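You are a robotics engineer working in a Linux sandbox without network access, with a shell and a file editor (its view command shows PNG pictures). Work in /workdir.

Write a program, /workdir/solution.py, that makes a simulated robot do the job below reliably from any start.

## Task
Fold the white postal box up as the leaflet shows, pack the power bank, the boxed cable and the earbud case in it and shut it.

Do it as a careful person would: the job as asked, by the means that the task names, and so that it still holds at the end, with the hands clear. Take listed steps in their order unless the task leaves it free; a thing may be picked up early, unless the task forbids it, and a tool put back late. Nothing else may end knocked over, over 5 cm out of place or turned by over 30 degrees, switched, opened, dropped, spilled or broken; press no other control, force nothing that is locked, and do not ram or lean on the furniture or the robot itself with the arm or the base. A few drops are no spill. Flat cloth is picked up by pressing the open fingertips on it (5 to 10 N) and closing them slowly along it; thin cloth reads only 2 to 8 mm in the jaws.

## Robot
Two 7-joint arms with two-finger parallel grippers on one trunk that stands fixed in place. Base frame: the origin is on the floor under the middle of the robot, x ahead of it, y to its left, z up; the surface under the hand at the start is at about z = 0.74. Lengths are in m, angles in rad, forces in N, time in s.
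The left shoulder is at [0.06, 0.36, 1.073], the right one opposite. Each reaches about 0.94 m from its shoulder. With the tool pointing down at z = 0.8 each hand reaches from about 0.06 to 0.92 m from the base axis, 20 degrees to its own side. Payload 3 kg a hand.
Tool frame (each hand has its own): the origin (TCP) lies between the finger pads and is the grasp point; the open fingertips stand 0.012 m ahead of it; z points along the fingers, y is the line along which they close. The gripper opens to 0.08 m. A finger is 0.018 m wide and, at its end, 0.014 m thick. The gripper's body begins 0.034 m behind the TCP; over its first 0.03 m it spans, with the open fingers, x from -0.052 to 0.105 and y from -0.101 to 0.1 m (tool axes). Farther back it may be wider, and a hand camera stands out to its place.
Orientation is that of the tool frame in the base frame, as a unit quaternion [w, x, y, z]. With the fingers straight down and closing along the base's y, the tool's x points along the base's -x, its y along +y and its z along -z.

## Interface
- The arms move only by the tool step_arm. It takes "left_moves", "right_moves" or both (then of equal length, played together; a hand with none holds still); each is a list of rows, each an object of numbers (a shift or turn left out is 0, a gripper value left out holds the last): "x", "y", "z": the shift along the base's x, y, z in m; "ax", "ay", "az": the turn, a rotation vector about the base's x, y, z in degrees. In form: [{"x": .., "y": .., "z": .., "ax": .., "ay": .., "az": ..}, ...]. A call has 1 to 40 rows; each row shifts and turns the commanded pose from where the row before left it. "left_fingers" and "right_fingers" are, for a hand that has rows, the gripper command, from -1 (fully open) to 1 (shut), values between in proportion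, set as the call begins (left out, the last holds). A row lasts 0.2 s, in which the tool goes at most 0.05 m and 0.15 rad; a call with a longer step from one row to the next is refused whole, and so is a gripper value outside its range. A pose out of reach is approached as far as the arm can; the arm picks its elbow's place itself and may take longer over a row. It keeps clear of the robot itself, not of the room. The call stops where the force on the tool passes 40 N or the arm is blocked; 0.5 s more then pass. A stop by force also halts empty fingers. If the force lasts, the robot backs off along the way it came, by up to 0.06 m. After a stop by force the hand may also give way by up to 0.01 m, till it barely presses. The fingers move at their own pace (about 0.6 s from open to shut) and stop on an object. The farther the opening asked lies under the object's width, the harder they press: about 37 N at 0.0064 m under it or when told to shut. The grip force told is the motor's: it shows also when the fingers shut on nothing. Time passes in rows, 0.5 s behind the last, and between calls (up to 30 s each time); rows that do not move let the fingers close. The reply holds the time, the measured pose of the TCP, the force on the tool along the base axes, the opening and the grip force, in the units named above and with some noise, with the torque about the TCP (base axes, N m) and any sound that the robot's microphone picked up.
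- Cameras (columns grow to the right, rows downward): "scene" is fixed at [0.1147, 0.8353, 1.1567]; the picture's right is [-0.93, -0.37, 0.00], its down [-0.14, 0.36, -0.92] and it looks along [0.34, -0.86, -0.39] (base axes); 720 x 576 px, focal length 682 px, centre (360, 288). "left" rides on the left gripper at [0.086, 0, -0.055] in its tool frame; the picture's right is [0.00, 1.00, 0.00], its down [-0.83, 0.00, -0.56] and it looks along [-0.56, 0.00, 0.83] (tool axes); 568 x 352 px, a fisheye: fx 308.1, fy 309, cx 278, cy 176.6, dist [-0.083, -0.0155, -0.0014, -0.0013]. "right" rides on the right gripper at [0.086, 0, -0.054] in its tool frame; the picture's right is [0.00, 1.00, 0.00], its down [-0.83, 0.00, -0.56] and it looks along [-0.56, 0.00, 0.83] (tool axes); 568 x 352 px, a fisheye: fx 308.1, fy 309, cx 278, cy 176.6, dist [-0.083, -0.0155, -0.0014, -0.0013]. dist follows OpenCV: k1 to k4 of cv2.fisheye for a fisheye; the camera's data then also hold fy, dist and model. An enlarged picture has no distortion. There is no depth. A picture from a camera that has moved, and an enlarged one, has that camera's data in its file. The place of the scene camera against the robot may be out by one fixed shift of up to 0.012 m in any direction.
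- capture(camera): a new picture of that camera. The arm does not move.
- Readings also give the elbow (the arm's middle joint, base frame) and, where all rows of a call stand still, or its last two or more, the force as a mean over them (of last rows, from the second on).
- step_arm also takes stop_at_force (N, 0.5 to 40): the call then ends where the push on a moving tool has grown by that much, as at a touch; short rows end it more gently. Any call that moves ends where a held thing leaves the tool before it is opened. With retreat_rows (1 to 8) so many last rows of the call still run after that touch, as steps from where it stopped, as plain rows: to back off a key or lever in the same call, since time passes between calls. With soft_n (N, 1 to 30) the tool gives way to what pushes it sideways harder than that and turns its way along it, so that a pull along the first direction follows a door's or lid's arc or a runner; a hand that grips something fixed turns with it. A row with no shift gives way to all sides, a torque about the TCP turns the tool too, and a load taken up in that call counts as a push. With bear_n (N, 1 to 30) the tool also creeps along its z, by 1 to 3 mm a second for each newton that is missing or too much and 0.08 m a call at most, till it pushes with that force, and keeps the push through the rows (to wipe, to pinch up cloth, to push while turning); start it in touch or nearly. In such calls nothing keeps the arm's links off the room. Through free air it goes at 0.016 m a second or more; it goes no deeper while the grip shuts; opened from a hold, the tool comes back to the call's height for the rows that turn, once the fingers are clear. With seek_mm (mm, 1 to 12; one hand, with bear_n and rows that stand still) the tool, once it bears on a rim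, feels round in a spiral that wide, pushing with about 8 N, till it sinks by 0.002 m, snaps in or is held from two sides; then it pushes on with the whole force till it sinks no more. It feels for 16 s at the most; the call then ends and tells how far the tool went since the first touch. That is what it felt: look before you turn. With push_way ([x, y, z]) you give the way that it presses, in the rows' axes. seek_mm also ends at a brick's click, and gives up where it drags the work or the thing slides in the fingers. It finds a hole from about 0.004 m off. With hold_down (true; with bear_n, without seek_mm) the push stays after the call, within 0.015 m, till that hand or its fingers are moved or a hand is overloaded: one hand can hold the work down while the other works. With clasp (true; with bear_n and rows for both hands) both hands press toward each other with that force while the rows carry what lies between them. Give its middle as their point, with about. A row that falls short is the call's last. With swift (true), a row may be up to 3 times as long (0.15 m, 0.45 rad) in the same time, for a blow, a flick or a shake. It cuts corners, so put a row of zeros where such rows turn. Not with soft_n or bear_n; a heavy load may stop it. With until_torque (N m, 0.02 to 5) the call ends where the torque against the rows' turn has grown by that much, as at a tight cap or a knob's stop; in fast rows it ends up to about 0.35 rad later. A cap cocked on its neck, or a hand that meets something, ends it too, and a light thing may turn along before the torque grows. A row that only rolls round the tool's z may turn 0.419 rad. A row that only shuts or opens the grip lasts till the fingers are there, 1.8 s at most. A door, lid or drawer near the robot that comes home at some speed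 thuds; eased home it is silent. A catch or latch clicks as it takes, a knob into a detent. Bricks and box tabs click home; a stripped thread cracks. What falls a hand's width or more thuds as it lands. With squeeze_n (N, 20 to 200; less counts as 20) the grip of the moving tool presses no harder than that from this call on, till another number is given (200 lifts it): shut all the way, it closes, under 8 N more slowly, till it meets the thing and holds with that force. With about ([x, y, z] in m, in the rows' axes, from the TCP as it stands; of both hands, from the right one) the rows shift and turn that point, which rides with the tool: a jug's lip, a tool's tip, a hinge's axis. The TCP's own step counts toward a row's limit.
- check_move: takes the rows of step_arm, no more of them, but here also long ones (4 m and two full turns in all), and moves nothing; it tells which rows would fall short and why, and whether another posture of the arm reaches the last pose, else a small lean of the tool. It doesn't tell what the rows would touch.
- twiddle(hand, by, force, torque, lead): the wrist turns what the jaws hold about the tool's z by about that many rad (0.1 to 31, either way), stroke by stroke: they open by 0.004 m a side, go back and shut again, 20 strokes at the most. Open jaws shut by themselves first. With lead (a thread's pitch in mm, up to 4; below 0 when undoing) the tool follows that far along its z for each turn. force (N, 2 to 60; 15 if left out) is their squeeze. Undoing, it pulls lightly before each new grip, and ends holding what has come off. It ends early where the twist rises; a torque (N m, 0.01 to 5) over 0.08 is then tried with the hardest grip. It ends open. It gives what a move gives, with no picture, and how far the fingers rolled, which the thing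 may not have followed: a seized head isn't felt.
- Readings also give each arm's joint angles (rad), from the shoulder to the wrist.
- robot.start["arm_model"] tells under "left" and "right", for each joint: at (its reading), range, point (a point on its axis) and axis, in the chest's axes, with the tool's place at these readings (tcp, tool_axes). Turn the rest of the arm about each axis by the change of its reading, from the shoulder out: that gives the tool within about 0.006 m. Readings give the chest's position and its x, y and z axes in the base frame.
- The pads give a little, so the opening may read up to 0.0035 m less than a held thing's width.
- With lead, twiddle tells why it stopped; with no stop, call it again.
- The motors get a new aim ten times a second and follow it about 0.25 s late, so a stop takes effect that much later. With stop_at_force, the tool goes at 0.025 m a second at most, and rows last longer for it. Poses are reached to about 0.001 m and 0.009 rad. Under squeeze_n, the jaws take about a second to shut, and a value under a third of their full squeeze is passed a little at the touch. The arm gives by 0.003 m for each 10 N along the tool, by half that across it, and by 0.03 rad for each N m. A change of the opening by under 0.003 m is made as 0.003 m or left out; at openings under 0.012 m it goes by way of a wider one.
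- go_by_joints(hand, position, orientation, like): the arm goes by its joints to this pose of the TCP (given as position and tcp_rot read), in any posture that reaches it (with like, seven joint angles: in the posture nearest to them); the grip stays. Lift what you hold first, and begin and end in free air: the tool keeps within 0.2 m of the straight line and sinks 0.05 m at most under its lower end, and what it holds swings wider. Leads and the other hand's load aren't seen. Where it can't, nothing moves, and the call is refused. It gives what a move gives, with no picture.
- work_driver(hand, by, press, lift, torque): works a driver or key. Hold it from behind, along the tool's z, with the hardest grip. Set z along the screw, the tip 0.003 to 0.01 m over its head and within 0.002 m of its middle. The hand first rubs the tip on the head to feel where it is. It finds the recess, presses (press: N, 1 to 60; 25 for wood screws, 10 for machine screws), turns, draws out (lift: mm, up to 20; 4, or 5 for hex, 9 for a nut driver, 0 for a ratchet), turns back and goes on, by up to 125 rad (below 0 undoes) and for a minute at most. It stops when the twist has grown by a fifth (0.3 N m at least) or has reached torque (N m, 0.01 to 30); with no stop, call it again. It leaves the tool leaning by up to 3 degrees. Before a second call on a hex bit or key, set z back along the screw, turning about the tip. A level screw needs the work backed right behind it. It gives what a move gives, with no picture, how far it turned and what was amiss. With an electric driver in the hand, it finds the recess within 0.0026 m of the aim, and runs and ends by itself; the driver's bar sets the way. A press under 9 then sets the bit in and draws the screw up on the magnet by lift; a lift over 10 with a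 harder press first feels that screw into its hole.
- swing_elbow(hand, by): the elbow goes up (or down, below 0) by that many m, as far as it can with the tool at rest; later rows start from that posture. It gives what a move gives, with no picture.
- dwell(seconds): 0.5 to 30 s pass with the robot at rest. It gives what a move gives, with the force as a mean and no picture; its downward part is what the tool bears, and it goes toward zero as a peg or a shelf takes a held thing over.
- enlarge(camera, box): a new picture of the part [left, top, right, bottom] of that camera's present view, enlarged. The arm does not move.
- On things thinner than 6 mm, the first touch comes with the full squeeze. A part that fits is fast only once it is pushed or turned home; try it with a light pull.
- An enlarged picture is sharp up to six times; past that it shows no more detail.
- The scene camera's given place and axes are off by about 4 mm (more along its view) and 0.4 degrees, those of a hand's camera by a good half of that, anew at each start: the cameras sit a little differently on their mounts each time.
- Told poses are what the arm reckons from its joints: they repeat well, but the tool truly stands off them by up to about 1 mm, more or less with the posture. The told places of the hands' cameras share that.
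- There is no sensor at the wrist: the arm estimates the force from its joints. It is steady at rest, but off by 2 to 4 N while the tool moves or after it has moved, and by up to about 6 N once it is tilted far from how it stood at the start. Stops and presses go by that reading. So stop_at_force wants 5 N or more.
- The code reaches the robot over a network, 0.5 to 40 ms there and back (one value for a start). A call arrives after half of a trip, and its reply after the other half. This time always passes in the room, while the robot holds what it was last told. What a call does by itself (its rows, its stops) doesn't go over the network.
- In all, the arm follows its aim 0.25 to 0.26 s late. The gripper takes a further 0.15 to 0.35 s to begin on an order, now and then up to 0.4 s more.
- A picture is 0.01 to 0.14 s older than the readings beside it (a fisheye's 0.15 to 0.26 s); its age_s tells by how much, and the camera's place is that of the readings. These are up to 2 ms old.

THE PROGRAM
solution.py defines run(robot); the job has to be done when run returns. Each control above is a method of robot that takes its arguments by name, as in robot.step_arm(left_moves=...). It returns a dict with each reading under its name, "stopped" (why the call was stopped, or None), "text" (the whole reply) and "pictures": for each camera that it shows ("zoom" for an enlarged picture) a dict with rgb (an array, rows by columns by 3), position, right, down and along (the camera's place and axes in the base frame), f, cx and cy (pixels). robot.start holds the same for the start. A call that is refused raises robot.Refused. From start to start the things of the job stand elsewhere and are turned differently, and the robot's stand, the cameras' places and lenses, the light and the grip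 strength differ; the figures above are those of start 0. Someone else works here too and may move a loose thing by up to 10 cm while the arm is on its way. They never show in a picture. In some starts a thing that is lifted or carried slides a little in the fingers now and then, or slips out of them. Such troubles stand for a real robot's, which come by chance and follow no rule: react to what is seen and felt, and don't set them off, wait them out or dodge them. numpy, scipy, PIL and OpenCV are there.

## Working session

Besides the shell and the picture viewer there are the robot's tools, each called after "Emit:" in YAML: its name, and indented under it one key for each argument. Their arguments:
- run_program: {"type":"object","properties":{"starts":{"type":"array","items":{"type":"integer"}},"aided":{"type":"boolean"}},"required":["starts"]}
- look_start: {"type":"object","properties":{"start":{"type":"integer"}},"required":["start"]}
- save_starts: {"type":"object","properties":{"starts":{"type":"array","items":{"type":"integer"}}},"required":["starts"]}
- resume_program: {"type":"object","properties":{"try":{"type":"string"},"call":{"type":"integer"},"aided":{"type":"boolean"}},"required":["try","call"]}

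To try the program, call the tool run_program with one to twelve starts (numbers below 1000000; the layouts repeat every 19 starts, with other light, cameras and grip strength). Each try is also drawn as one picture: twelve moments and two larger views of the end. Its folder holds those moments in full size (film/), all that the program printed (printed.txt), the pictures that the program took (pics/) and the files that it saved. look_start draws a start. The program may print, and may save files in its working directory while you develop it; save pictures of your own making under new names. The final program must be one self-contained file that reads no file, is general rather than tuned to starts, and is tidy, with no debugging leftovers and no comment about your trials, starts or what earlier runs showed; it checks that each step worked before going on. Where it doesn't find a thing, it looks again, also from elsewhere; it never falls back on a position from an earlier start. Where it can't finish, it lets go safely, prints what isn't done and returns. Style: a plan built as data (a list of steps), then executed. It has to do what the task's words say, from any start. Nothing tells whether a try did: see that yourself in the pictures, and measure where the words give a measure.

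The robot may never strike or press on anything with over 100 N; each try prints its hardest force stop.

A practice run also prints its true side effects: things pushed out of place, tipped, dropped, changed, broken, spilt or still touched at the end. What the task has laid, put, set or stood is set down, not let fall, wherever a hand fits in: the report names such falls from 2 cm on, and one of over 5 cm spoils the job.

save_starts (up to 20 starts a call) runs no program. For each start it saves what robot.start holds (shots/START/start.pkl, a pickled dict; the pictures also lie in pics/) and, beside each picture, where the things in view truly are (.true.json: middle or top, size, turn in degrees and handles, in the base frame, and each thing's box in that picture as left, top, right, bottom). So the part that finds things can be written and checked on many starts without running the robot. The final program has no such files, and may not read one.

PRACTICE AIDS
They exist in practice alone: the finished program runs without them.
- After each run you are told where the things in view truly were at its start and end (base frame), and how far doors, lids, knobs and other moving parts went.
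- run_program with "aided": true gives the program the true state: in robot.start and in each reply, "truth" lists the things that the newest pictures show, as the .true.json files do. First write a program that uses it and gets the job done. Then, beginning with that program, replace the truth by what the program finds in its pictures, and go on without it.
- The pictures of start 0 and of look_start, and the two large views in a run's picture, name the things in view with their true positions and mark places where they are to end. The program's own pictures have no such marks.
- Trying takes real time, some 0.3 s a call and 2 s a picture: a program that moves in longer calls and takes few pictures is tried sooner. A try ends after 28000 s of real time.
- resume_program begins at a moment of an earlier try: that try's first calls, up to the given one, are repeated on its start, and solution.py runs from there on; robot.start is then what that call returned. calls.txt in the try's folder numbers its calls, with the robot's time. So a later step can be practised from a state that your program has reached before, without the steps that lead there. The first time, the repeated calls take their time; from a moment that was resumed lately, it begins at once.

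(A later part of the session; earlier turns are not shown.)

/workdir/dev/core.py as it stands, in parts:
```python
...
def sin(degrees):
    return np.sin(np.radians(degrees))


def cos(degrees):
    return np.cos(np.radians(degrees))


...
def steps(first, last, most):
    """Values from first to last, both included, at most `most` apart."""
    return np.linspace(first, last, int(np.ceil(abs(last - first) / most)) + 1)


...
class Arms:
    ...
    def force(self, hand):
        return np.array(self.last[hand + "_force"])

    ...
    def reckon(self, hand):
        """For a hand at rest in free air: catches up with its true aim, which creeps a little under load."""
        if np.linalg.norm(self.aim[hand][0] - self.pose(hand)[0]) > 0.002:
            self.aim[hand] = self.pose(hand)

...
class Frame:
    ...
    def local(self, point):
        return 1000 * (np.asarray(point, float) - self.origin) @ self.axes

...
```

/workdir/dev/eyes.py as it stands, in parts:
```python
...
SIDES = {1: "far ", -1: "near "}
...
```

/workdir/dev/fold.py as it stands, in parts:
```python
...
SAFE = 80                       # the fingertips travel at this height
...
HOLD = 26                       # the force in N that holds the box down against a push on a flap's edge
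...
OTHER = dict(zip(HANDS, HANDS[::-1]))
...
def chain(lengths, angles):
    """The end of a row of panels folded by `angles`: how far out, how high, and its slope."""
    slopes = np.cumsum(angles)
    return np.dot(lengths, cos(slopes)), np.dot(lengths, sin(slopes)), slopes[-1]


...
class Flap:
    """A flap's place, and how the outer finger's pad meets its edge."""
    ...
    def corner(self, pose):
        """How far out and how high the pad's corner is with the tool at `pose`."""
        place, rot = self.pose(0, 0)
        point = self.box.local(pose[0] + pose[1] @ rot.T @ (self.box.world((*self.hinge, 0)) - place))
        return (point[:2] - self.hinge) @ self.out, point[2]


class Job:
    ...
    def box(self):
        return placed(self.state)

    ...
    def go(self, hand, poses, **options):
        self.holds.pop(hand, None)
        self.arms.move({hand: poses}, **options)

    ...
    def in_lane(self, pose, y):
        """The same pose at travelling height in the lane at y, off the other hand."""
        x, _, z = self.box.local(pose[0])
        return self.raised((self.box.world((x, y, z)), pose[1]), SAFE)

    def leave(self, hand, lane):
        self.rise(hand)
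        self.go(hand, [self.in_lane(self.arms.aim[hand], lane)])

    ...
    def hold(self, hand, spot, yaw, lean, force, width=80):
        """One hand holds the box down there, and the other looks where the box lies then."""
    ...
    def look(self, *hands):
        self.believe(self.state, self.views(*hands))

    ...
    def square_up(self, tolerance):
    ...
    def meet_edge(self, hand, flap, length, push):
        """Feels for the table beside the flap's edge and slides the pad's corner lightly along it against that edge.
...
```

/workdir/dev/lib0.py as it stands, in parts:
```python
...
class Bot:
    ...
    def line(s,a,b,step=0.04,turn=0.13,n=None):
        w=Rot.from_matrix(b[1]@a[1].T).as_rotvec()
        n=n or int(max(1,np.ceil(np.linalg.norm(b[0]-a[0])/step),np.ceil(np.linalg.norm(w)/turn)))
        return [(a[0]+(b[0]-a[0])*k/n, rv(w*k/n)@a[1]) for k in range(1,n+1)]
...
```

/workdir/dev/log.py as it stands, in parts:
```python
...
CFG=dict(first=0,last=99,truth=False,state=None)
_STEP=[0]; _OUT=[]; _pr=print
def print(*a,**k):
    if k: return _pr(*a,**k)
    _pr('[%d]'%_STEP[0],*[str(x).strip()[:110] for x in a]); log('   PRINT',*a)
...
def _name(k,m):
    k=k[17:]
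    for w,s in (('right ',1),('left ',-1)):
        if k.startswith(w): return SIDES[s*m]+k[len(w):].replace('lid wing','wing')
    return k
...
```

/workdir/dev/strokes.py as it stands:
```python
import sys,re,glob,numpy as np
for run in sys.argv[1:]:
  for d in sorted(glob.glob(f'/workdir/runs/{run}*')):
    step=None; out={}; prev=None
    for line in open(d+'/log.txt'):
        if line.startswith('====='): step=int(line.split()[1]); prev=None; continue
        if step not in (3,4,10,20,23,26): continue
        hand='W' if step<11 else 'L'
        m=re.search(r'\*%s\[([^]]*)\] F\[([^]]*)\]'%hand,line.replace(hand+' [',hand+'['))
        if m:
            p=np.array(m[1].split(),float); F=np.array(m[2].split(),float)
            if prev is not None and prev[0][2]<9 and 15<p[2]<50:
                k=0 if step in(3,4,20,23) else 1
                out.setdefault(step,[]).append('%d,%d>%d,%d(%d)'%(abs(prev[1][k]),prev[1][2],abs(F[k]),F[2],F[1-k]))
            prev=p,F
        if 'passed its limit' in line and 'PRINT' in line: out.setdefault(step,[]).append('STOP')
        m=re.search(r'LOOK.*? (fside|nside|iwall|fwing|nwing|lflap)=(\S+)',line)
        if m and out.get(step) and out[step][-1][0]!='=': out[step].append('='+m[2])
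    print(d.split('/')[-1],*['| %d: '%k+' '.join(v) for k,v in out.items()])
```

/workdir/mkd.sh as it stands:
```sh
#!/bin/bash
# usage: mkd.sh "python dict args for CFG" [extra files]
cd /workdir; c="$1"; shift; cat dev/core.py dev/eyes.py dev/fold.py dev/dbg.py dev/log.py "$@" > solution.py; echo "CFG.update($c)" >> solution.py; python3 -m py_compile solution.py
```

```bash
cd /workdir && python3 dev/strokes.py 108 114 122 123 124 | cut -c1-420; cat dev/x9.py
```

```text
108_start0 | 3: 15,7>12,15(-4) =34/26 | 4: 15,8>0,0(0) 18,8>22,22(-4) =34/26
108_start14 | 3: 14,0>1,1(-1) 19,3>0,1(-2) 21,0>1,0(-2) 19,2>12,13(-4) =37/28 | 4: 14,6>18,18(-7) =37/28
108_start8 | 3: 16,4>16,11(-3) =19/24 | 4: 14,3>17,17(-10) =27/22
108_start9
114_start1 | 3: 16,4>13,11(-4) =31/25 | 4: 13,6>1,-1(0) 15,6>6,3(-2) =31/25 | 10: 15,7>0,-2(2) 18,6>22,13(-5) =17/12
114_start2 | 3: 14,0>1,1(2) 18,2>1,1(1) 16,1>1,0(0) 16,2>1,0(2) =3/3 13,2>7,3(1) =36/30 | 4: 15,9>0,1(1) 17,8>1,0(1) 17,6>2,2(2) 13,4>1,-1(2) =36/30 14,6>0,-1(2) 19,10>6,3(0) 9,7>4,0(1) =36/30 | 10: 16,7>1,-1(0) 18,12>8,3(2) =24/16
114_start3 | 3: 14,0>11,10(-3) =33/26 | 4: 17,6>1,0(-2) STOP =1/? 17,7>2,0(0) 19,6>3,-2(-1) 15,5>2,-1(-1) 14,4>2,-2(-1) =33/26
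114_start5 | 3: 16,9>13,10(-3) =13/25 | 4: STOP =-3/0 STOP =-2/? 13,6>19,13(-5) =13/25 | 10: 18,5>0,-2(0) 22,8>24,16(-2) =13/12
114_start7 | 3: 13,0>14,10(-4) =26/24 | 4: 15,5>0,-2(1) 16,5>7,3(0) =33/29 | 10: 16,6>0,-2(-1) 21,10>23,12(-2) =17/10
114_start9 | 3: 17,7>16,12(-6) =17/24 | 4: 15,5>1,0(-1) 15,5>1,0(0) 13,8>1,0(0) 11,6>1,0(-1)
122_start10 | 3: 10,2>0,1(1) 13,7>0,-1(1) 8,1>1,0(1) 13,2>14,14(-2) =29/26 | 4: 10,7>1,-1(1) 13,5>2,0(0) 12,6>2,0(1) 14,3>3,0(0) =7/4 12,5>8,5(-1) =34/28 | 10: 9,10>17,6(0) =14/6
122_start11 | 3: 13,0>3,-1(-2) 15,1>9,2(1) =37/32 | 4: 10,9>2,0(-3) 11,3>2,1(-3) 7,5>2,1(0) =37/32 | 10: 12,4>2,0(1) 16,8>1,0(3) STOP =2/-1 14,8>0,1(3) 15,8>15,13(-2) =24/19
122_start3 | 3: 9,-1>1,-1(-2) 12,1>4,0(0) =38/33 | 4: 12,5>1,-1(0) 15,4>2,0(0) 10,5>2,0(0) 16,5>4,-2(-2) =38/32 11,6>3,-1(0) 15,7>8,2(-1) =38/32
122_start4 | 3: 9,6>1,1(0) 12,7>1,0(-2) 10,3>1,1(0) 14,5>1,0(0) =2/2 9,3>6,3(-1) =35/30 | 4: 12,7>1,1(0) 13,7>1,1(0) 10,7>1,0(-1) 16,10>1,1(-2) =4/4 9,7>7,4(0) =32/28 | 10: 11,9>0,2(2) 15,12>8,6(1) =26/18
122_start8 | 3: 12,1>2,-1(-1) 16,1>9,2(-1) =40/32 | 4: 8,7>2,-2(-1) 10,11>2,-1(0) 7,7>1,-1(0) 14,9>0,-2(0) =40/32 STOP =-4/? 8,3>5,1(0) =40/32 | 10: 12,3>18,11(-1) =11/10 13,13>11,6(1) =23/17
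122_start9 | 3: 13,4>1,-1(0) 12,3>1,-1(0) 8,3>7,2(0) =40/31 | 4: 10,6>0,0(-1) 14,6>0,0(1) STOP =40/31 10,3>6,2(1) =40/31 | 10: 15,10>22,11(-1) =11/8 15,10>15,7(-1) =20/16
123_start10 | 3: 11,1>12,-2(0) 12,3>16,0(1) 16,4>18,1(1) 8,3>15,0(2) 12,2>19,1(0) 15,1>20,3(-1) 10,2>18,2(2) 12,2>19,2(2) 15,1>19,5(2) 9,3>12,1(4) 12,2>12,1(3) 13,3>13,2(3) 9,5>14,2(3) 8,3>13,2(2) 9,3>14,2(3) 7,4>16,3(3) 5,4>14,2(4) 4,4>13,2(4) | 4: 9,12>1,-1(2) 8,10>2,0(1) 9,10>1,0(0) 10,12>1,0(1) 10,10>1,0(0) 8,9>0,1(0) 6,6>1,-1(1) 10,12>1,-1(2)
123_start3
123_start4 | 3: 11,0>14,-2(-2) 13,3>16,0(-1) 15,3>1,0(0) 12,1>0,1(-2) 12,1>1,2(-1)
124_start3 | 3: 13,1>14,-1(1)
124_start4

def truth_of(j,name):
    for cam in j.__dict__.get('cams',('scene',j.box.lid_hand,j.box.front_hand)):
        T={t['name']:t for t in j.robot.r.capture(camera=cam)['truth']}
        for k,t in T.items():
            if 'now' in t and _name(k,j.box.mirror)==name: return t
def snap(j,hand,flap,name,length,free):
    t=truth_of(j,name); a=j.arms; f=a.force(hand)-free
    if not t: return np.nan,'?'
    hinge=(j.box.local(t['pivot'])[:2]-flap.hinge)@flap.out; ang=t['now']; x,z=flap.corner(a.pose(hand))
    return ang,'a%.1f dz%.1f z%.1f pen%.1f F%.0f,%.0f|'%(ang,j.box.local(t['pivot'])[2]+length*sin(ang)-z,z,hinge+length*cos(ang)-x,f@flap.outward,f[2])
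def trial(self,hand,mk,name,length,push,ramp,toe,n):
  o=[]
  self.look(hand); flap=mk(toe)
  self.go(hand, [self.in_lane(flap.pose(length+6, SAFE), -120),flap.pose(length+6, SAFE)], jaws={hand: flap.width})
  for k in range(n):
    inset, free = self.meet_edge(hand, flap, length, push)
    f=self.arms.force(hand)-free; x,z=flap.corner(self.arms.pose(hand))
    give,path = 0.45 * push,[]
    for along, up, slope in [chain([length],[a]) for a in steps(0,11,5)[1:]]:
        deep, lead = give + slope*ramp, min(slope / 4, 4)
        path.append(flap.pose(along - deep * cos(slope) - lead * sin(slope) + give - inset, up - deep * sin(slope) + lead * cos(slope) - 0.5))
    self.go(hand,path,pace=12)
    a,txt=snap(self,hand,flap,name,length,free)
    self.go(hand, [flap.pose(length + 6, 12)], pace=10)
    log('   TRIAL',name,push,ramp,toe,'OK' if a>6 else 'SLIP','in%.1f x%.1f z%.1f F%.0f,%.0f'%(inset,x-length,z,f@flap.outward,f[2]),txt)
    o.append('%.0f'%a)
  self.leave(hand, -120)
  return ','.join(o)
def lift_side(self,side):
    hand, name = self.box.front_hand, SIDES[side] + "side"
    self.hold(self.box.lid_hand, (0, 28), -90, (0, 20), HOLD)
    mk=lambda toe:Flap(self.box, (101.6 * side, -32), (side, 0), 90, 22, 80, toe)
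    o=[]
    for args in CFG['combos']:
        try: o.append('%s:'%(args[:3],)+trial(self,hand,mk,name,45,*args))
        except Failed as e: o.append('STOP '+str(e)[17:70]); self.leave(hand,-120)
    _pr(name,*o,'rest',truth_of(self,name)['now'])
Job.lift_side=lift_side
TRIES=3
```

```bash
cd /workdir && python3 - <<'P'
import re
s=open('dev/strokes.py').read()
s=s.replace("step=int(line.split()[1]); prev=None; continue","step={'far side':3,'near side':4,'front':10,'far wing':20,'near wing':23,\"lid's flap\":26}.get(line.split('lift the ')[-1].split(' call')[0]); prev=None; continue")
s=s.replace("print(d.split","if len(sys.argv)>1 and out: print(d.split")
open('dev/strokes.py','w').write(s)
P
python3 dev/strokes.py 108 114 122 | sed 's/^\([^ ]*\) .*| 20:/\1 20:/' | grep " 20:"; diff <(sed -n '/def meet_edge/,/def push_flap/p' dev/fold_v8.py) <(sed -n '/def meet_edge/,/def push_flap/p' dev/fold.py); ls dev
```

```text
108_start0 20: 15,3>16,15(5) =24/24 | 23: 14,5>24,14(5) =16/18 | 26: 19,10>4,0(8) =-1/1 18,9>2,0(4) 20,12>8,3(4) =35/35
108_start14 20: 14,1>12,15(6) =24/25 | 23: 16,9>26,13(4) =14/15 | 26: 14,9>24,18(-4) =19/19
114_start1 20: 14,2>14,13(3) =24/25 | 23: 14,10>22,13(2) =17/17 | 26: 17,8>4,-3(7) =0/0 16,8>0,2(2) 17,9>6,3(2) =33/33
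114_start2 20: 13,-1>14,13(-1) =23/24 | 23: 16,9>2,-2(-2) 16,6>2,-1(-3) 19,8>2,-2(-3) 22,10>1,0(-3) =1/2 17,11>23,9(1) =12/16 | 26: 16,8>4,-5(9) =-0/0 15,11>1,-2(6) =-0/1 14,6>1,1(5) 15,8>1,2(6) =13/14
114_start5 20: 15,1>14,14(6) =26/26 | 23: 15,5>23,13(6) =17/17 | 26: 20,10>23,19(-2) =22/23
114_start7 20: 17,4>15,12(2) =25/25 | 23: 16,8>21,10(2) =16/16 | 26: 15,7>0,-2(6) =-0/0 15,4>20,20(-3) =22/22
122_start11 20: 13,5>14,12(2) =22/24 | 23: 10,7>22,15(-1) =18/18 | 26: 10,8>1,4(3) 13,8>6,1(4) =33/35
122_start4 20: 13,5>15,15(1) =24/25 | 23: 12,7>22,17(1) =19/18 | 26: 13,11>2,0(6) 14,9>3,-2(7) 11,10>3,3(5) 17,9>5,-2(9) =0/0 13,12>1,1(1) 12,11>0,3(3) 7,11>5,5(2) =33/33
122_start8 20: 12,2>16,16(5) =26/26 | 23: 11,5>24,18(3) =17/18 | 26: 12,6>4,0(4) 14,13>4,2(6) =12/12
122_start9 20: 10,6>14,16(2) =25/25 | 23: 12,7>23,19(3) =19/19 | 26: 10,10>1,1(0) 16,13>23,21(2) =20/22
24,26c24,26
<     def lift_flap(self, hand, flap, edges, push):
<         """Pushes the pad against the flap's edge and takes it along `edges` by friction, pushing harder as the crease
<         stiffens. A stroke that slips off leaves the edge a little higher, which gives the next one a better hold."""
---
>     def lift_flap(self, hand, flap, edges):
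>         """Pushes the pad against the flap's edge and takes it along `edges` by friction. Pushed too lightly it slips,
>         and too hard it rides over the edge; either way the edge is left a little higher for the next stroke."""
28,30c28,31
<         self.go(hand, [flap.pose(length + 6, SAFE)], jaws={hand: flap.width})
<         for stroke in range(4):
<             inset, free = self.meet_edge(hand, flap, length, push + 2 * stroke)
---
>         self.go(hand, [flap.pose(length + 6, SAFE)], jaws={hand: flap.width}, rest=1)
>         self.arms.reckon(hand)
>         for push in (13, 15, 11, 16):
>             inset, free = self.meet_edge(hand, flap, length, push)
33c34
<                 deep, lead = give + min(slope / 3, 5), min(slope / 4, 4)
---
>                 deep, lead = give + min(slope / 5, 6), min(slope / 4, 4)
37c38
<             held = np.linalg.norm(self.arms.force(hand) - free) > 5.5
---
>             held = (self.arms.force(hand) - free) @ flap.outward > 3.5
core.py
core_old.py
core_v10.py
core_v7.py
core_v8.py
core_v9.py
dbg.py
e1.py
e10.py
e11.py
e12.py
e13.py
e14.py
e15.py
e16.py
e17.py
e18.py
e19.py
e2.py
e20.py
e21.py
e22.py
e23.py
e24.py
e25.py
e3.py
e4.py
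e5.py
e6.py
e7.py
e8.py
e9.py
ears.py
ed.py
emu.py
eyes.py
eyes_new.py
eyes_v3.py
eyes_v4.py
eyes_v7.py
eyes_v8.py
eyes_v9.py
fold.py
fold_old.py
fold_onehand.py
fold_v10.py
fold_v2.py
fold_v3.py
fold_v4.py
fold_v5.py
fold_v6.py
fold_v7.py
fold_v8.py
fold_v9.py
g1.py
g2.py
itemtest.py
k1.py
kin.py
kin2.py
lay.py
lib0.py
log.py
masks.py
mont.py
o1.py
o2.py
pinch.py
piv.py
post.py
redo.py
redo2.py
redo3.py
s1.py
show.py
strokes.py
t2.py
t3.py
t4.py
tab.py
v1.py
v2.py
v3.py
vis0.py
vt.py
x1.py
x2.py
x3.py
x4.py
x5.py
x6.py
x7.py
x8.py
x9.py
zoom.py
```

```bash
cd /workdir && cat > dev/x10.py <<'P'

import json as _js
_TR=open('trials.jsonl','w')
def truth_of(j,name):
    cams=j.__dict__.setdefault('cams',{}).setdefault(name,[j.box.front_hand,'scene',j.box.lid_hand])
    for cam in list(cams):
        T={t['name']:t for t in j.robot.r.capture(camera=cam)['truth']}; j.robot.n+=1
        for k,t in T.items():
            if 'now' in t and _name(k,j.box.mirror)==name:
                cams.remove(cam); cams.insert(0,cam); return t
def reading(j,hand,flap,free):
    f=j.arms.force(hand)-free; x,z=flap.corner(j.arms.pose(hand)); xa,za=flap.corner(j.arms.aim[hand])
    w=Rotation.from_matrix(j.arms.pose(hand)[1]@j.arms.aim[hand][1].T).as_rotvec(degrees=True)@j.box.axes
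    return dict(F=f@flap.outward,Fz=f[2],Fs=f@np.cross([0,0,1],flap.outward),x=x,z=z,xa=xa,za=za,w=list(w),H=list(j.arms.force(OTHER[hand])@j.box.axes))
def trial(self,hand,side,P):
    name,length=SIDES[side]+'side',45
    flap=Flap(self.box,(101.6*side,-32),(side,0),90,P['aside'],80,P['toe'])
    pose=flap.pose; flap.pose=lambda a,u,t=P['tilt']:pose(a,u,t)
    self.go(hand,[self.in_lane(flap.pose(length+6,SAFE),-120),flap.pose(length+6,SAFE)],jaws={hand:80},rest=1)
    self.arms.reckon(hand)
    inset,free=self.meet_edge(hand,flap,length,P['push'])
    a=reading(self,hand,flap,free)
    give,path=0.45*P['push'],[]
    for along,up,slope in [chain([length],[a_]) for a_ in steps(0,13,P['step'])[1:]]:
        deep,lead=give+slope*P['ramp'],slope*P['lead']
        path.append(flap.pose(along-deep*cos(slope)-lead*sin(slope)+give-inset,up-deep*sin(slope)+lead*cos(slope)-0.5))
    self.go(hand,path,pace=20)
    b=reading(self,hand,flap,free); t=truth_of(self,name)
    o=dict(side=side,**P,inset=inset,a=a,b=b)
    if t: o.update(ang=t['now'],hx=(self.box.local(t['pivot'])[:2]-flap.hinge)@flap.out,hz=self.box.local(t['pivot'])[2])
    self.go(hand,[flap.pose(length+8,12)],pace=10)
    _TR.write(_js.dumps(o)+'\n'); _TR.flush()
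    return b['F']>5
def lift_side(self,side):
    hand=self.box.front_hand; rng=np.random.default_rng(int(1e4*self.state['x'])); ok=[]
    for k in range(CFG['n']):
        P={key:float(rng.choice(v)) for key,v in CFG['grid'].items()}
        try:
            self.holds.clear()
            self.hold(self.box.lid_hand,(0,28),-90,(0,20),HOLD)
            ok.append(int(trial(self,hand,(1,-1)[k%2],P)))
        except Failed as e:
            ok.append('S'); _TR.write(_js.dumps(dict(side=(1,-1)[k%2],**P,stop=str(e)[:90]))+'\n')
            with suppress(Failed): self.leave(hand,-120)
            with suppress(Failed): self.look(hand)
        with suppress(Failed): self.leave(hand,-120)
        if k%20==19:
            with suppress(Failed): self.square_up(12)
    _pr(''.join(map(str,ok)))
Job.lift_side=lift_side
TRIES=3
_cmp=compare
def compare(j,tag,before,moved=()):
    if _STEP[0]<3: _cmp(j,tag,before,moved)
P
./mkd.sh "last=3,n=70,grid=dict(push=[10,13,16],toe=[0,5,12],tilt=[-1,1.5,5],aside=[22],step=[2.2,4.4,13],ramp=[0,0.2,0.4],lead=[0.25])" dev/x10.py
```

```text
(no output)
```

Emit:
run_program:
  starts: [2,4,10]
  aided: true

```text
start 2: the program ran to its end; ended at 1968 s after 1784 calls; force stops 1, the hardest at 40 N; side effects: post box is still touched; picture: runs/126_start2/film.png
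truly, at the start (base frame, m): white postal box middle [0.521, -0.053, 0.741], turned 4.0 degrees; power bank middle [0.603, 0.345, 0.75], turned 82.0 degrees; white postal box inside top [0.521, -0.051, 0.743], turned 4.0 degrees; boxed cable middle [0.55, -0.329, 0.75], turned 144.0 degrees; earbud case middle [0.416, -0.316, 0.75], turned 2.0 degrees; white postal box right lid wing middle [0.62, 0.152, 0.741], turned to 0.0 degrees (shut 90.0, open 0.0); white postal box lid middle [0.507, 0.14, 0.741], turned to 0.0 degrees (shut 90.0, open 0.0); white postal box lid flap middle [0.5, 0.229, 0.741], turned to 0.0 degrees (shut 90.0, open 0.0); box leaflet middle [0.806, 0.161, 0.873], turned -96.0 degrees; white postal box back wall middle [0.514, 0.046, 0.741], turned to -0.0 degrees (shut 90.0, open 0.0); white postal box right back ear middle [0.637, 0.055, 0.741], turned to 0.0 degrees (shut 90.0, open 0.0); white postal box left lid wing middle [0.393, 0.134, 0.741], turned to 0.0 degrees (shut 90.0, open 0.0); white postal box inner wall middle [0.533, -0.203, 0.741], turned to 0.0 degrees (shut 90.0, open 0.0); white postal box left front ear middle [0.406, -0.163, 0.741], turned to -0.0 degrees (shut 90.0, open 0.0); white postal box wall top middle [0.531, -0.177, 0.741], turned to -0.0 degrees (shut 90.0, open 0.0); white postal box left back ear middle [0.39, 0.036, 0.741], turned to 0.0 degrees (shut 90.0, open 0.0)
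truly, at the end (base frame, m): white postal box middle [0.489, -0.049, 0.741], turned -1.0 degrees; power bank middle [0.606, 0.385, 0.75], turned -180.0 degrees; white postal box inside top [0.489, -0.047, 0.743], turned -1.0 degrees; earbud case middle [0.404, -0.423, 0.75], turned 0.0 degrees; white postal box back wall middle [0.491, 0.05, 0.742], turned to 0.0 degrees (shut 90.0, open 0.0); white postal box left front ear middle [0.363, -0.148, 0.742], turned to 0.0 degrees (shut 90.0, open 0.0); white postal box left side middle [0.365, -0.046, 0.741], turned to 0.0 degrees (shut 90.0, open 0.0); white postal box right side middle [0.613, -0.052, 0.742], turned to 0.0 degrees (shut 90.0, open 0.0); white postal box front wall middle [0.487, -0.148, 0.742], turned to 0.0 degrees (shut 90.0, open 0.0); white postal box left back ear middle [0.367, 0.052, 0.742], turned to 0.1 degrees (shut 90.0, open 0.0); white postal box right back ear middle [0.615, 0.047, 0.742], turned to 0.1 degrees (shut 90.0, open 0.0); white postal box wall top middle [0.486, -0.174, 0.742], turned to -0.0 degrees (shut 90.0, open 0.0); white postal box inner wall middle [0.486, -0.2, 0.742], turned to -0.0 degrees (shut 90.0, open 0.0); white postal box lid middle [0.493, 0.144, 0.742], turned to -0.0 degrees (shut 90.0, open 0.0); white postal box right front ear middle [0.611, -0.154, 0.742], turned to 0.0 degrees (shut 90.0, open 0.0); white postal box left lid wing middle [0.379, 0.149, 0.742], turned to 0.0 degrees (shut 90.0, open 0.0)
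truly, parts that move: white postal box right lid wing turns from 90 (shut) to 0 (open) degrees: 0 at the start, 0 to 0 on the way, 0 at the end; white postal box lid turns from 90 (shut) to 0 (open) degrees: 0 at the start, -0.1 to 0 on the way, -0 at the end; white postal box lid flap turns from 90 (shut) to 0 (open) degrees: 0 at the start, 0 to 0 on the way, 0 at the end; white postal box back wall turns from 90 (shut) to 0 (open) degrees: -0 at the start, -0 to 0.1 on the way, 0 at the end; white postal box right back ear turns from 90 (shut) to 0 (open) degrees: 0 at the start, 0 to 0.1 on the way, 0.1 at the end; white postal box left lid wing turns from 90 (shut) to 0 (open) degrees: 0 at the start, 0 to 0 on the way, 0 at the end; white postal box inner wall turns from 90 (shut) to 0 (open) degrees: 0 at the start, 0 to 0 on the way, -0 at the end; white postal box left front ear turns from 90 (shut) to 0 (open) degrees: -0 at the start, -0 to -0 on the way, 0 at the end
[1] the arm stopped: stopped in row 27 (right hand): the held thing left the tool; the commanded pose is now the m
0101000001011010111S000000101100010111SS110001110101000010110010101100

[3] END call 1784 t=1968

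start 4: the program ran to its end; ended at 1826 s after 1686 calls; force stops 5, the hardest at 40 N; side effects: post box is still touched; picture: runs/126_start4/film.png
truly, at the start (base frame, m): white postal box middle [0.508, -0.058, 0.741], turned -4.0 degrees; power bank middle [0.319, 0.298, 0.75], turned -126.0 degrees; white postal box inside top [0.508, -0.056, 0.743], turned -4.0 degrees; boxed cable middle [0.41, -0.375, 0.75], turned 168.0 degrees; earbud case middle [0.602, -0.356, 0.75], turned 168.0 degrees; white postal box lid middle [0.52, 0.135, 0.741], turned to 0.0 degrees (shut 90.0, open 0.0); white postal box back wall middle [0.514, 0.041, 0.741], turned to -0.0 degrees (shut 90.0, open 0.0); white postal box right lid wing middle [0.634, 0.13, 0.741], turned to 0.0 degrees (shut 90.0, open 0.0); white postal box right back ear middle [0.638, 0.032, 0.741], turned to 0.0 degrees (shut 90.0, open 0.0); white postal box lid flap middle [0.526, 0.224, 0.741], turned to 0.0 degrees (shut 90.0, open 0.0); white postal box left lid wing middle [0.407, 0.145, 0.741], turned to 0.0 degrees (shut 90.0, open 0.0); white postal box left back ear middle [0.391, 0.048, 0.741], turned to 0.0 degrees (shut 90.0, open 0.0); box leaflet middle [0.781, 0.005, 0.873], turned -85.0 degrees; white postal box right side middle [0.632, -0.066, 0.741], turned to 0.0 degrees (shut 90.0, open 0.0); white postal box inner wall middle [0.498, -0.208, 0.741], turned to 0.0 degrees (shut 90.0, open 0.0); white postal box left side middle [0.384, -0.05, 0.741], turned to 0.0 degrees (shut 90.0, open 0.0)
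truly, at the end (base frame, m): white postal box middle [0.483, -0.03, 0.741], turned 0.0 degrees; power bank middle [0.386, 0.387, 0.75], turned -1.0 degrees; white postal box inside top [0.483, -0.028, 0.743], turned 0.0 degrees; boxed cable middle [0.412, -0.442, 0.75], turned -180.0 degrees; earbud case middle [0.602, -0.356, 0.75], turned 168.0 degrees; white postal box back wall middle [0.482, 0.07, 0.742], turned to 0.0 degrees (shut 90.0, open 0.0); white postal box left front ear middle [0.359, -0.132, 0.742], turned to 0.1 degrees (shut 90.0, open 0.0); white postal box left side middle [0.359, -0.03, 0.742], turned to 0.0 degrees (shut 90.0, open 0.0); white postal box right side middle [0.607, -0.029, 0.742], turned to 0.0 degrees (shut 90.0, open 0.0); white postal box front wall middle [0.483, -0.129, 0.742], turned to 0.0 degrees (shut 90.0, open 0.0); white postal box left back ear middle [0.359, 0.068, 0.742], turned to 0.1 degrees (shut 90.0, open 0.0); white postal box right back ear middle [0.606, 0.07, 0.742], turned to 0.1 degrees (shut 90.0, open 0.0); white postal box wall top middle [0.484, -0.155, 0.742], turned to -0.0 degrees (shut 90.0, open 0.0); white postal box inner wall middle [0.484, -0.18, 0.742], turned to -0.0 degrees (shut 90.0, open 0.0); white postal box lid middle [0.482, 0.164, 0.742], turned to -0.0 degrees (shut 90.0, open 0.0); white postal box right front ear middle [0.608, -0.131, 0.742], turned to 0.0 degrees (shut 90.0, open 0.0)
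truly, parts that move: white postal box lid turns from 90 (shut) to 0 (open) degrees: 0 at the start, -0.1 to 0 on the way, -0 at the end; white postal box back wall turns from 90 (shut) to 0 (open) degrees: -0 at the start, -0 to -0 on the way, 0 at the end; white postal box right lid wing turns from 90 (shut) to 0 (open) degrees: 0 at the start, 0 to 0 on the way, 0 at the end; white postal box right back ear turns from 90 (shut) to 0 (open) degrees: 0 at the start, 0 to 0.1 on the way, 0.1 at the end; white postal box lid flap turns from 90 (shut) to 0 (open) degrees: 0 at the start, 0 to 0 on the way, 0 at the end; white postal box left lid wing turns from 90 (shut) to 0 (open) degrees: 0 at the start, 0 to 0 on the way, 0 at the end; white postal box left back ear turns from 90 (shut) to 0 (open) degrees: 0 at the start, 0 to 0.1 on the way, 0.1 at the end; white postal box right side turns from 90 (shut) to 0 (open) degrees: 0 at the start, 0 to 14.5 on the way, 0 at the end
0101011101001S0010110011S011100000100000S0111000S0S01100S0S01111110001

[3] END call 1686 t=1826

start 10: the program ran to its end; ended at 1782 s after 1653 calls; force stops 3, the hardest at 40 N; side effects: post box is still touched; picture: runs/126_start10/film.png
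truly, at the start (base frame, m): white postal box middle [0.578, -0.024, 0.741], turned -180.0 degrees; power bank middle [0.414, 0.298, 0.75], turned -154.0 degrees; white postal box inside top [0.578, -0.026, 0.743], turned -180.0 degrees; boxed cable middle [0.432, -0.375, 0.75], turned 64.0 degrees; earbud case middle [0.571, -0.393, 0.75], turned -80.0 degrees; white postal box wall top middle [0.577, 0.101, 0.741], turned to -0.0 degrees (shut 90.0, open 0.0); white postal box front wall middle [0.577, 0.075, 0.741], turned to -0.0 degrees (shut 90.0, open 0.0); white postal box inner wall middle [0.577, 0.126, 0.741], turned to 0.0 degrees (shut 90.0, open 0.0); white postal box right front ear middle [0.453, 0.077, 0.741], turned to -0.0 degrees (shut 90.0, open 0.0); white postal box right lid wing middle [0.465, -0.221, 0.741], turned to 0.0 degrees (shut 90.0, open 0.0); white postal box right side middle [0.454, -0.025, 0.741], turned to 0.0 degrees (shut 90.0, open 0.0); white postal box lid flap middle [0.58, -0.307, 0.741], turned to 0.0 degrees (shut 90.0, open 0.0); white postal box lid middle [0.579, -0.218, 0.741], turned to 0.0 degrees (shut 90.0, open 0.0); white postal box left front ear middle [0.701, 0.078, 0.741], turned to -0.0 degrees (shut 90.0, open 0.0); white postal box right back ear middle [0.455, -0.124, 0.741], turned to 0.0 degrees (shut 90.0, open 0.0); white postal box left side middle [0.702, -0.024, 0.741], turned to 0.0 degrees (shut 90.0, open 0.0)
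truly, at the end (base frame, m): white postal box middle [0.517, 0.048, 0.741], turned 179.0 degrees; power bank middle [0.415, 0.443, 0.75], turned 180.0 degrees; white postal box inside top [0.517, 0.046, 0.743], turned 179.0 degrees; boxed cable middle [0.432, -0.375, 0.75], turned 64.0 degrees; earbud case middle [0.571, -0.393, 0.75], turned -80.0 degrees; white postal box back wall middle [0.515, -0.051, 0.742], turned to 0.0 degrees (shut 90.0, open 0.0); white postal box right front ear middle [0.395, 0.152, 0.742], turned to 0.0 degrees (shut 90.0, open 0.0); white postal box left side middle [0.641, 0.045, 0.742], turned to 0.0 degrees (shut 90.0, open 0.0); white postal box right side middle [0.393, 0.05, 0.742], turned to 0.0 degrees (shut 90.0, open 0.0); white postal box front wall middle [0.519, 0.147, 0.742], turned to 0.0 degrees (shut 90.0, open 0.0); white postal box left back ear middle [0.639, -0.053, 0.742], turned to 0.0 degrees (shut 90.0, open 0.0); white postal box right back ear middle [0.391, -0.048, 0.742], turned to 0.1 degrees (shut 90.0, open 0.0); white postal box wall top middle [0.52, 0.173, 0.742], turned to -0.0 degrees (shut 90.0, open 0.0); white postal box inner wall middle [0.52, 0.198, 0.742], turned to -0.0 degrees (shut 90.0, open 0.0); white postal box lid middle [0.513, -0.145, 0.742], turned to -0.0 degrees (shut 90.0, open 0.0); white postal box left front ear middle [0.643, 0.147, 0.742], turned to 0.0 degrees (shut 90.0, open 0.0)
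truly, parts that move: white postal box wall top turns from 90 (shut) to 0 (open) degrees: -0 at the start, -0 to -0 on the way, -0 at the end; white postal box front wall turns from 90 (shut) to 0 (open) degrees: -0 at the start, -0 to -0 on the way, 0 at the end; white postal box inner wall turns from 90 (shut) to 0 (open) degrees: 0 at the start, 0 to 0 on the way, -0 at the end; white postal box right front ear turns from 90 (shut) to 0 (open) degrees: -0 at the start, -0 to -0 on the way, 0 at the end; white postal box right lid wing turns from 90 (shut) to 0 (open) degrees: 0 at the start, 0 to 0 on the way, 0 at the end; white postal box right side turns from 90 (shut) to 0 (open) degrees: 0 at the start, 0 to 12.4 on the way, 0 at the end; white postal box lid flap turns from 90 (shut) to 0 (open) degrees: 0 at the start, 0 to 0 on the way, 0 at the end; white postal box lid turns from 90 (shut) to 0 (open) degrees: 0 at the start, 0 to 0 on the way, -0 at the end
00110111100111100000100010S10110110100110110S001110S0S0000110110011111

[3] END call 1653 t=1782
```

```bash
cd /workdir && cat > dev/tr.py <<'P'
import sys,json,glob,numpy as np
T=[]
for r in sys.argv[1:]:
    for d in sorted(glob.glob(f'/workdir/runs/{r}*')):
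        for l in open(d+'/trials.jsonl'): t=json.loads(l); t['run']=d.split('/')[-1]; T.append(t)
S=[t for t in T if 'stop' in t]; T=[t for t in T if 'stop' not in t]
for t in T: t['ok']=t.get('ang',10*(t['b']['F']>5))>6
keys=[k for k in T[0] if k not in('inset','a','b','ang','hx','hz','ok','run')]
for k in ['run']+keys:
    vs=sorted({t[k] for t in T})
    if len(vs)>1: print(k,*['%s: %d/%d (far %d%% near %d%%) S%d |'%(v,sum(t['ok'] for t in T if t[k]==v),sum(t[k]==v for t in T),*[100*np.mean([t['ok'] for t in T if t[k]==v and t['side']==s] or [0]) for s in(1,-1)],sum(t[k]==v for t in S)) for v in vs])
def binned(name,f):
    for s in (1,-1):
        U=[t for t in T if t['side']==s]; v=np.array([f(t) for t in U]); o=np.array([t['ok'] for t in U]); i=np.argsort(v)
        print('%-8s'%name,s,*['%5.1f:%3d%%'%(v[c].mean(),100*o[c].mean()) for c in np.array_split(i,6)])
if __name__=='__main__':
    binned('F',lambda t:t['a']['F']); binned('Fz',lambda t:t['a']['Fz']); binned('Fs',lambda t:t['a']['Fs']); binned('z',lambda t:t['a']['z']); binned('x',lambda t:t['a']['x']-45)
    binned('inset',lambda t:t['inset']); binned('x-xa',lambda t:t['a']['x']-t['a']['xa']); binned('z-za',lambda t:t['a']['z']-t['a']['za']); binned('Hz',lambda t:t['a']['H'][2])
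    binned('wx',lambda t:t['a']['w'][0]);binned('wy',lambda t:t['a']['w'][1]);binned('wz',lambda t:t['a']['w'][2])
    print(len(S),{t['stop'][:60] for t in S})
P
python3 dev/tr.py 126
```

```text
run 126_start10: 34/66 (far 48% near 54%) S4 | 126_start2: 30/67 (far 41% near 48%) S3 | 126_start4: 27/63 (far 44% near 41%) S7 |
side -1: 48/100 (far 0% near 48%) S5 | 1: 43/96 (far 44% near 0%) S9 |
push 10.0: 22/71 (far 30% near 31%) S3 | 13.0: 42/72 (far 62% near 55%) S2 | 16.0: 27/53 (far 42% near 60%) S9 |
toe 0.0: 37/69 (far 65% near 43%) S8 | 5.0: 24/65 (far 26% near 45%) S0 | 12.0: 30/62 (far 41% near 57%) S6 |
tilt -1.0: 0/62 (far 0% near 0%) S5 | 1.5: 46/63 (far 66% near 80%) S5 | 5.0: 45/71 (far 65% near 61%) S4 |
step 2.2: 32/56 (far 53% near 60%) S4 | 4.4: 37/74 (far 51% near 48%) S5 | 13.0: 22/66 (far 27% near 37%) S5 |
ramp 0.0: 32/61 (far 56% near 48%) S3 | 0.2: 25/61 (far 42% near 39%) S5 | 0.4: 34/74 (far 36% near 55%) S6 |
F        1   7.2:  6%   8.6: 25%   9.0: 31%  10.6: 50%  12.2: 87%  14.8: 68%
F        -1   7.5:  5%   8.6: 17%   9.7: 41%  11.5: 64%  12.7: 75%  15.0: 87%
Fz       1  -0.8: 62%   0.5: 81%   1.8: 68%   3.9: 50%   7.6:  6%   9.9:  0%
Fz       -1   2.3: 58%   4.5: 64%   5.9: 70%   6.9: 52%   8.4: 37%  11.4:  0%
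Fs       1  -1.6: 68%  -0.6: 43%  -0.2: 43%   0.2: 25%   0.7: 31%   1.8: 56%
Fs       -1  -2.9: 76%  -1.4: 29%  -0.1: 29%   1.0: 41%   1.9: 43%   3.2: 68%
z        1   1.1: 93%   1.4: 75%   1.6: 50%   1.9: 50%   3.9:  0%   4.6:  0%
z        -1   0.6: 88%   1.0: 70%   1.2: 58%   1.5: 64%   3.2:  0%   3.9:  0%
x        1 -13.7:  0%  -8.9:  6%  -4.1: 81%  -2.7: 75%  -1.6: 62%  -0.9: 43%
x        -1 -14.9:  0%  -6.6: 23%  -1.5: 64%  -0.8: 82%  -0.4: 43%   0.1: 75%
inset    1   4.4: 56%   6.2: 43%   8.0: 81%  10.0: 75%  14.6: 12%  17.5:  0%
inset    -1   3.5: 47%   4.8: 58%   6.1: 76%   8.2: 82%  11.6: 18%  17.4:  0%
x-xa     1   2.8: 31%   3.9: 31%   4.4: 12%   4.9: 50%   5.4: 56%   6.4: 87%
x-xa     -1   1.5:  0%   2.8: 23%   3.7: 47%   4.6: 64%   5.8: 81%   7.3: 75%
z-za     1   1.1: 75%   1.3: 68%   1.9: 68%   2.7: 37%   3.8: 18%   5.6:  0%
z-za     -1   0.5: 76%   1.0: 70%   1.1: 64%   1.3: 64%   2.4:  6%   3.8:  0%
Hz       1  21.7: 31%  23.9: 18%  24.4: 37%  24.9: 56%  25.5: 75%  26.6: 50%
Hz       -1  18.2: 29%  22.8: 52%  23.3: 58%  23.8: 70%  24.3: 37%  25.1: 37%
wx       1  -0.3: 37%  -0.1: 56%  -0.0: 37%   0.1: 37%   0.2: 50%   0.4: 50%
wx       -1  -0.3: 70%  -0.1: 29%  -0.0: 41%   0.1: 70%   0.2: 37%   0.3: 37%
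wy       1  -0.8: 68%  -0.5: 43%  -0.3: 31%  -0.0: 31%   0.3: 18%   0.7: 75%
wy       -1  -0.9: 29%  -0.4: 23%  -0.0: 76%   0.3: 64%   0.7: 37%   1.1: 56%
wz       1  -0.3: 50%  -0.1: 37%  -0.0: 56%   0.1: 43%   0.2: 50%   0.4: 31%
wz       -1  -0.3: 58%  -0.0: 47%   0.1: 47%   0.3: 41%   0.4: 18%   0.5: 75%
14 {'the box has moved', 'the arm stopped: row 5 (row 5: joint 5, 6 at its end (1 is a', 'the arm stopped: stopped in row 1 (left hand): the force on ', 'the arm stopped: row 2 (row 2: joint 5, 6 at its end (1 is a', 'the arm stopped: stopped in row 2 (left hand): the force on ', 'the arm stopped: stopped in row 1 (right hand): the force on', 'the arm stopped: stopped in row 4 (right hand): the force on', 'the arm stopped: stopped in row 3 (right hand): the force on', 'the arm stopped: stopped in row 3 (left hand): the force on '}
```

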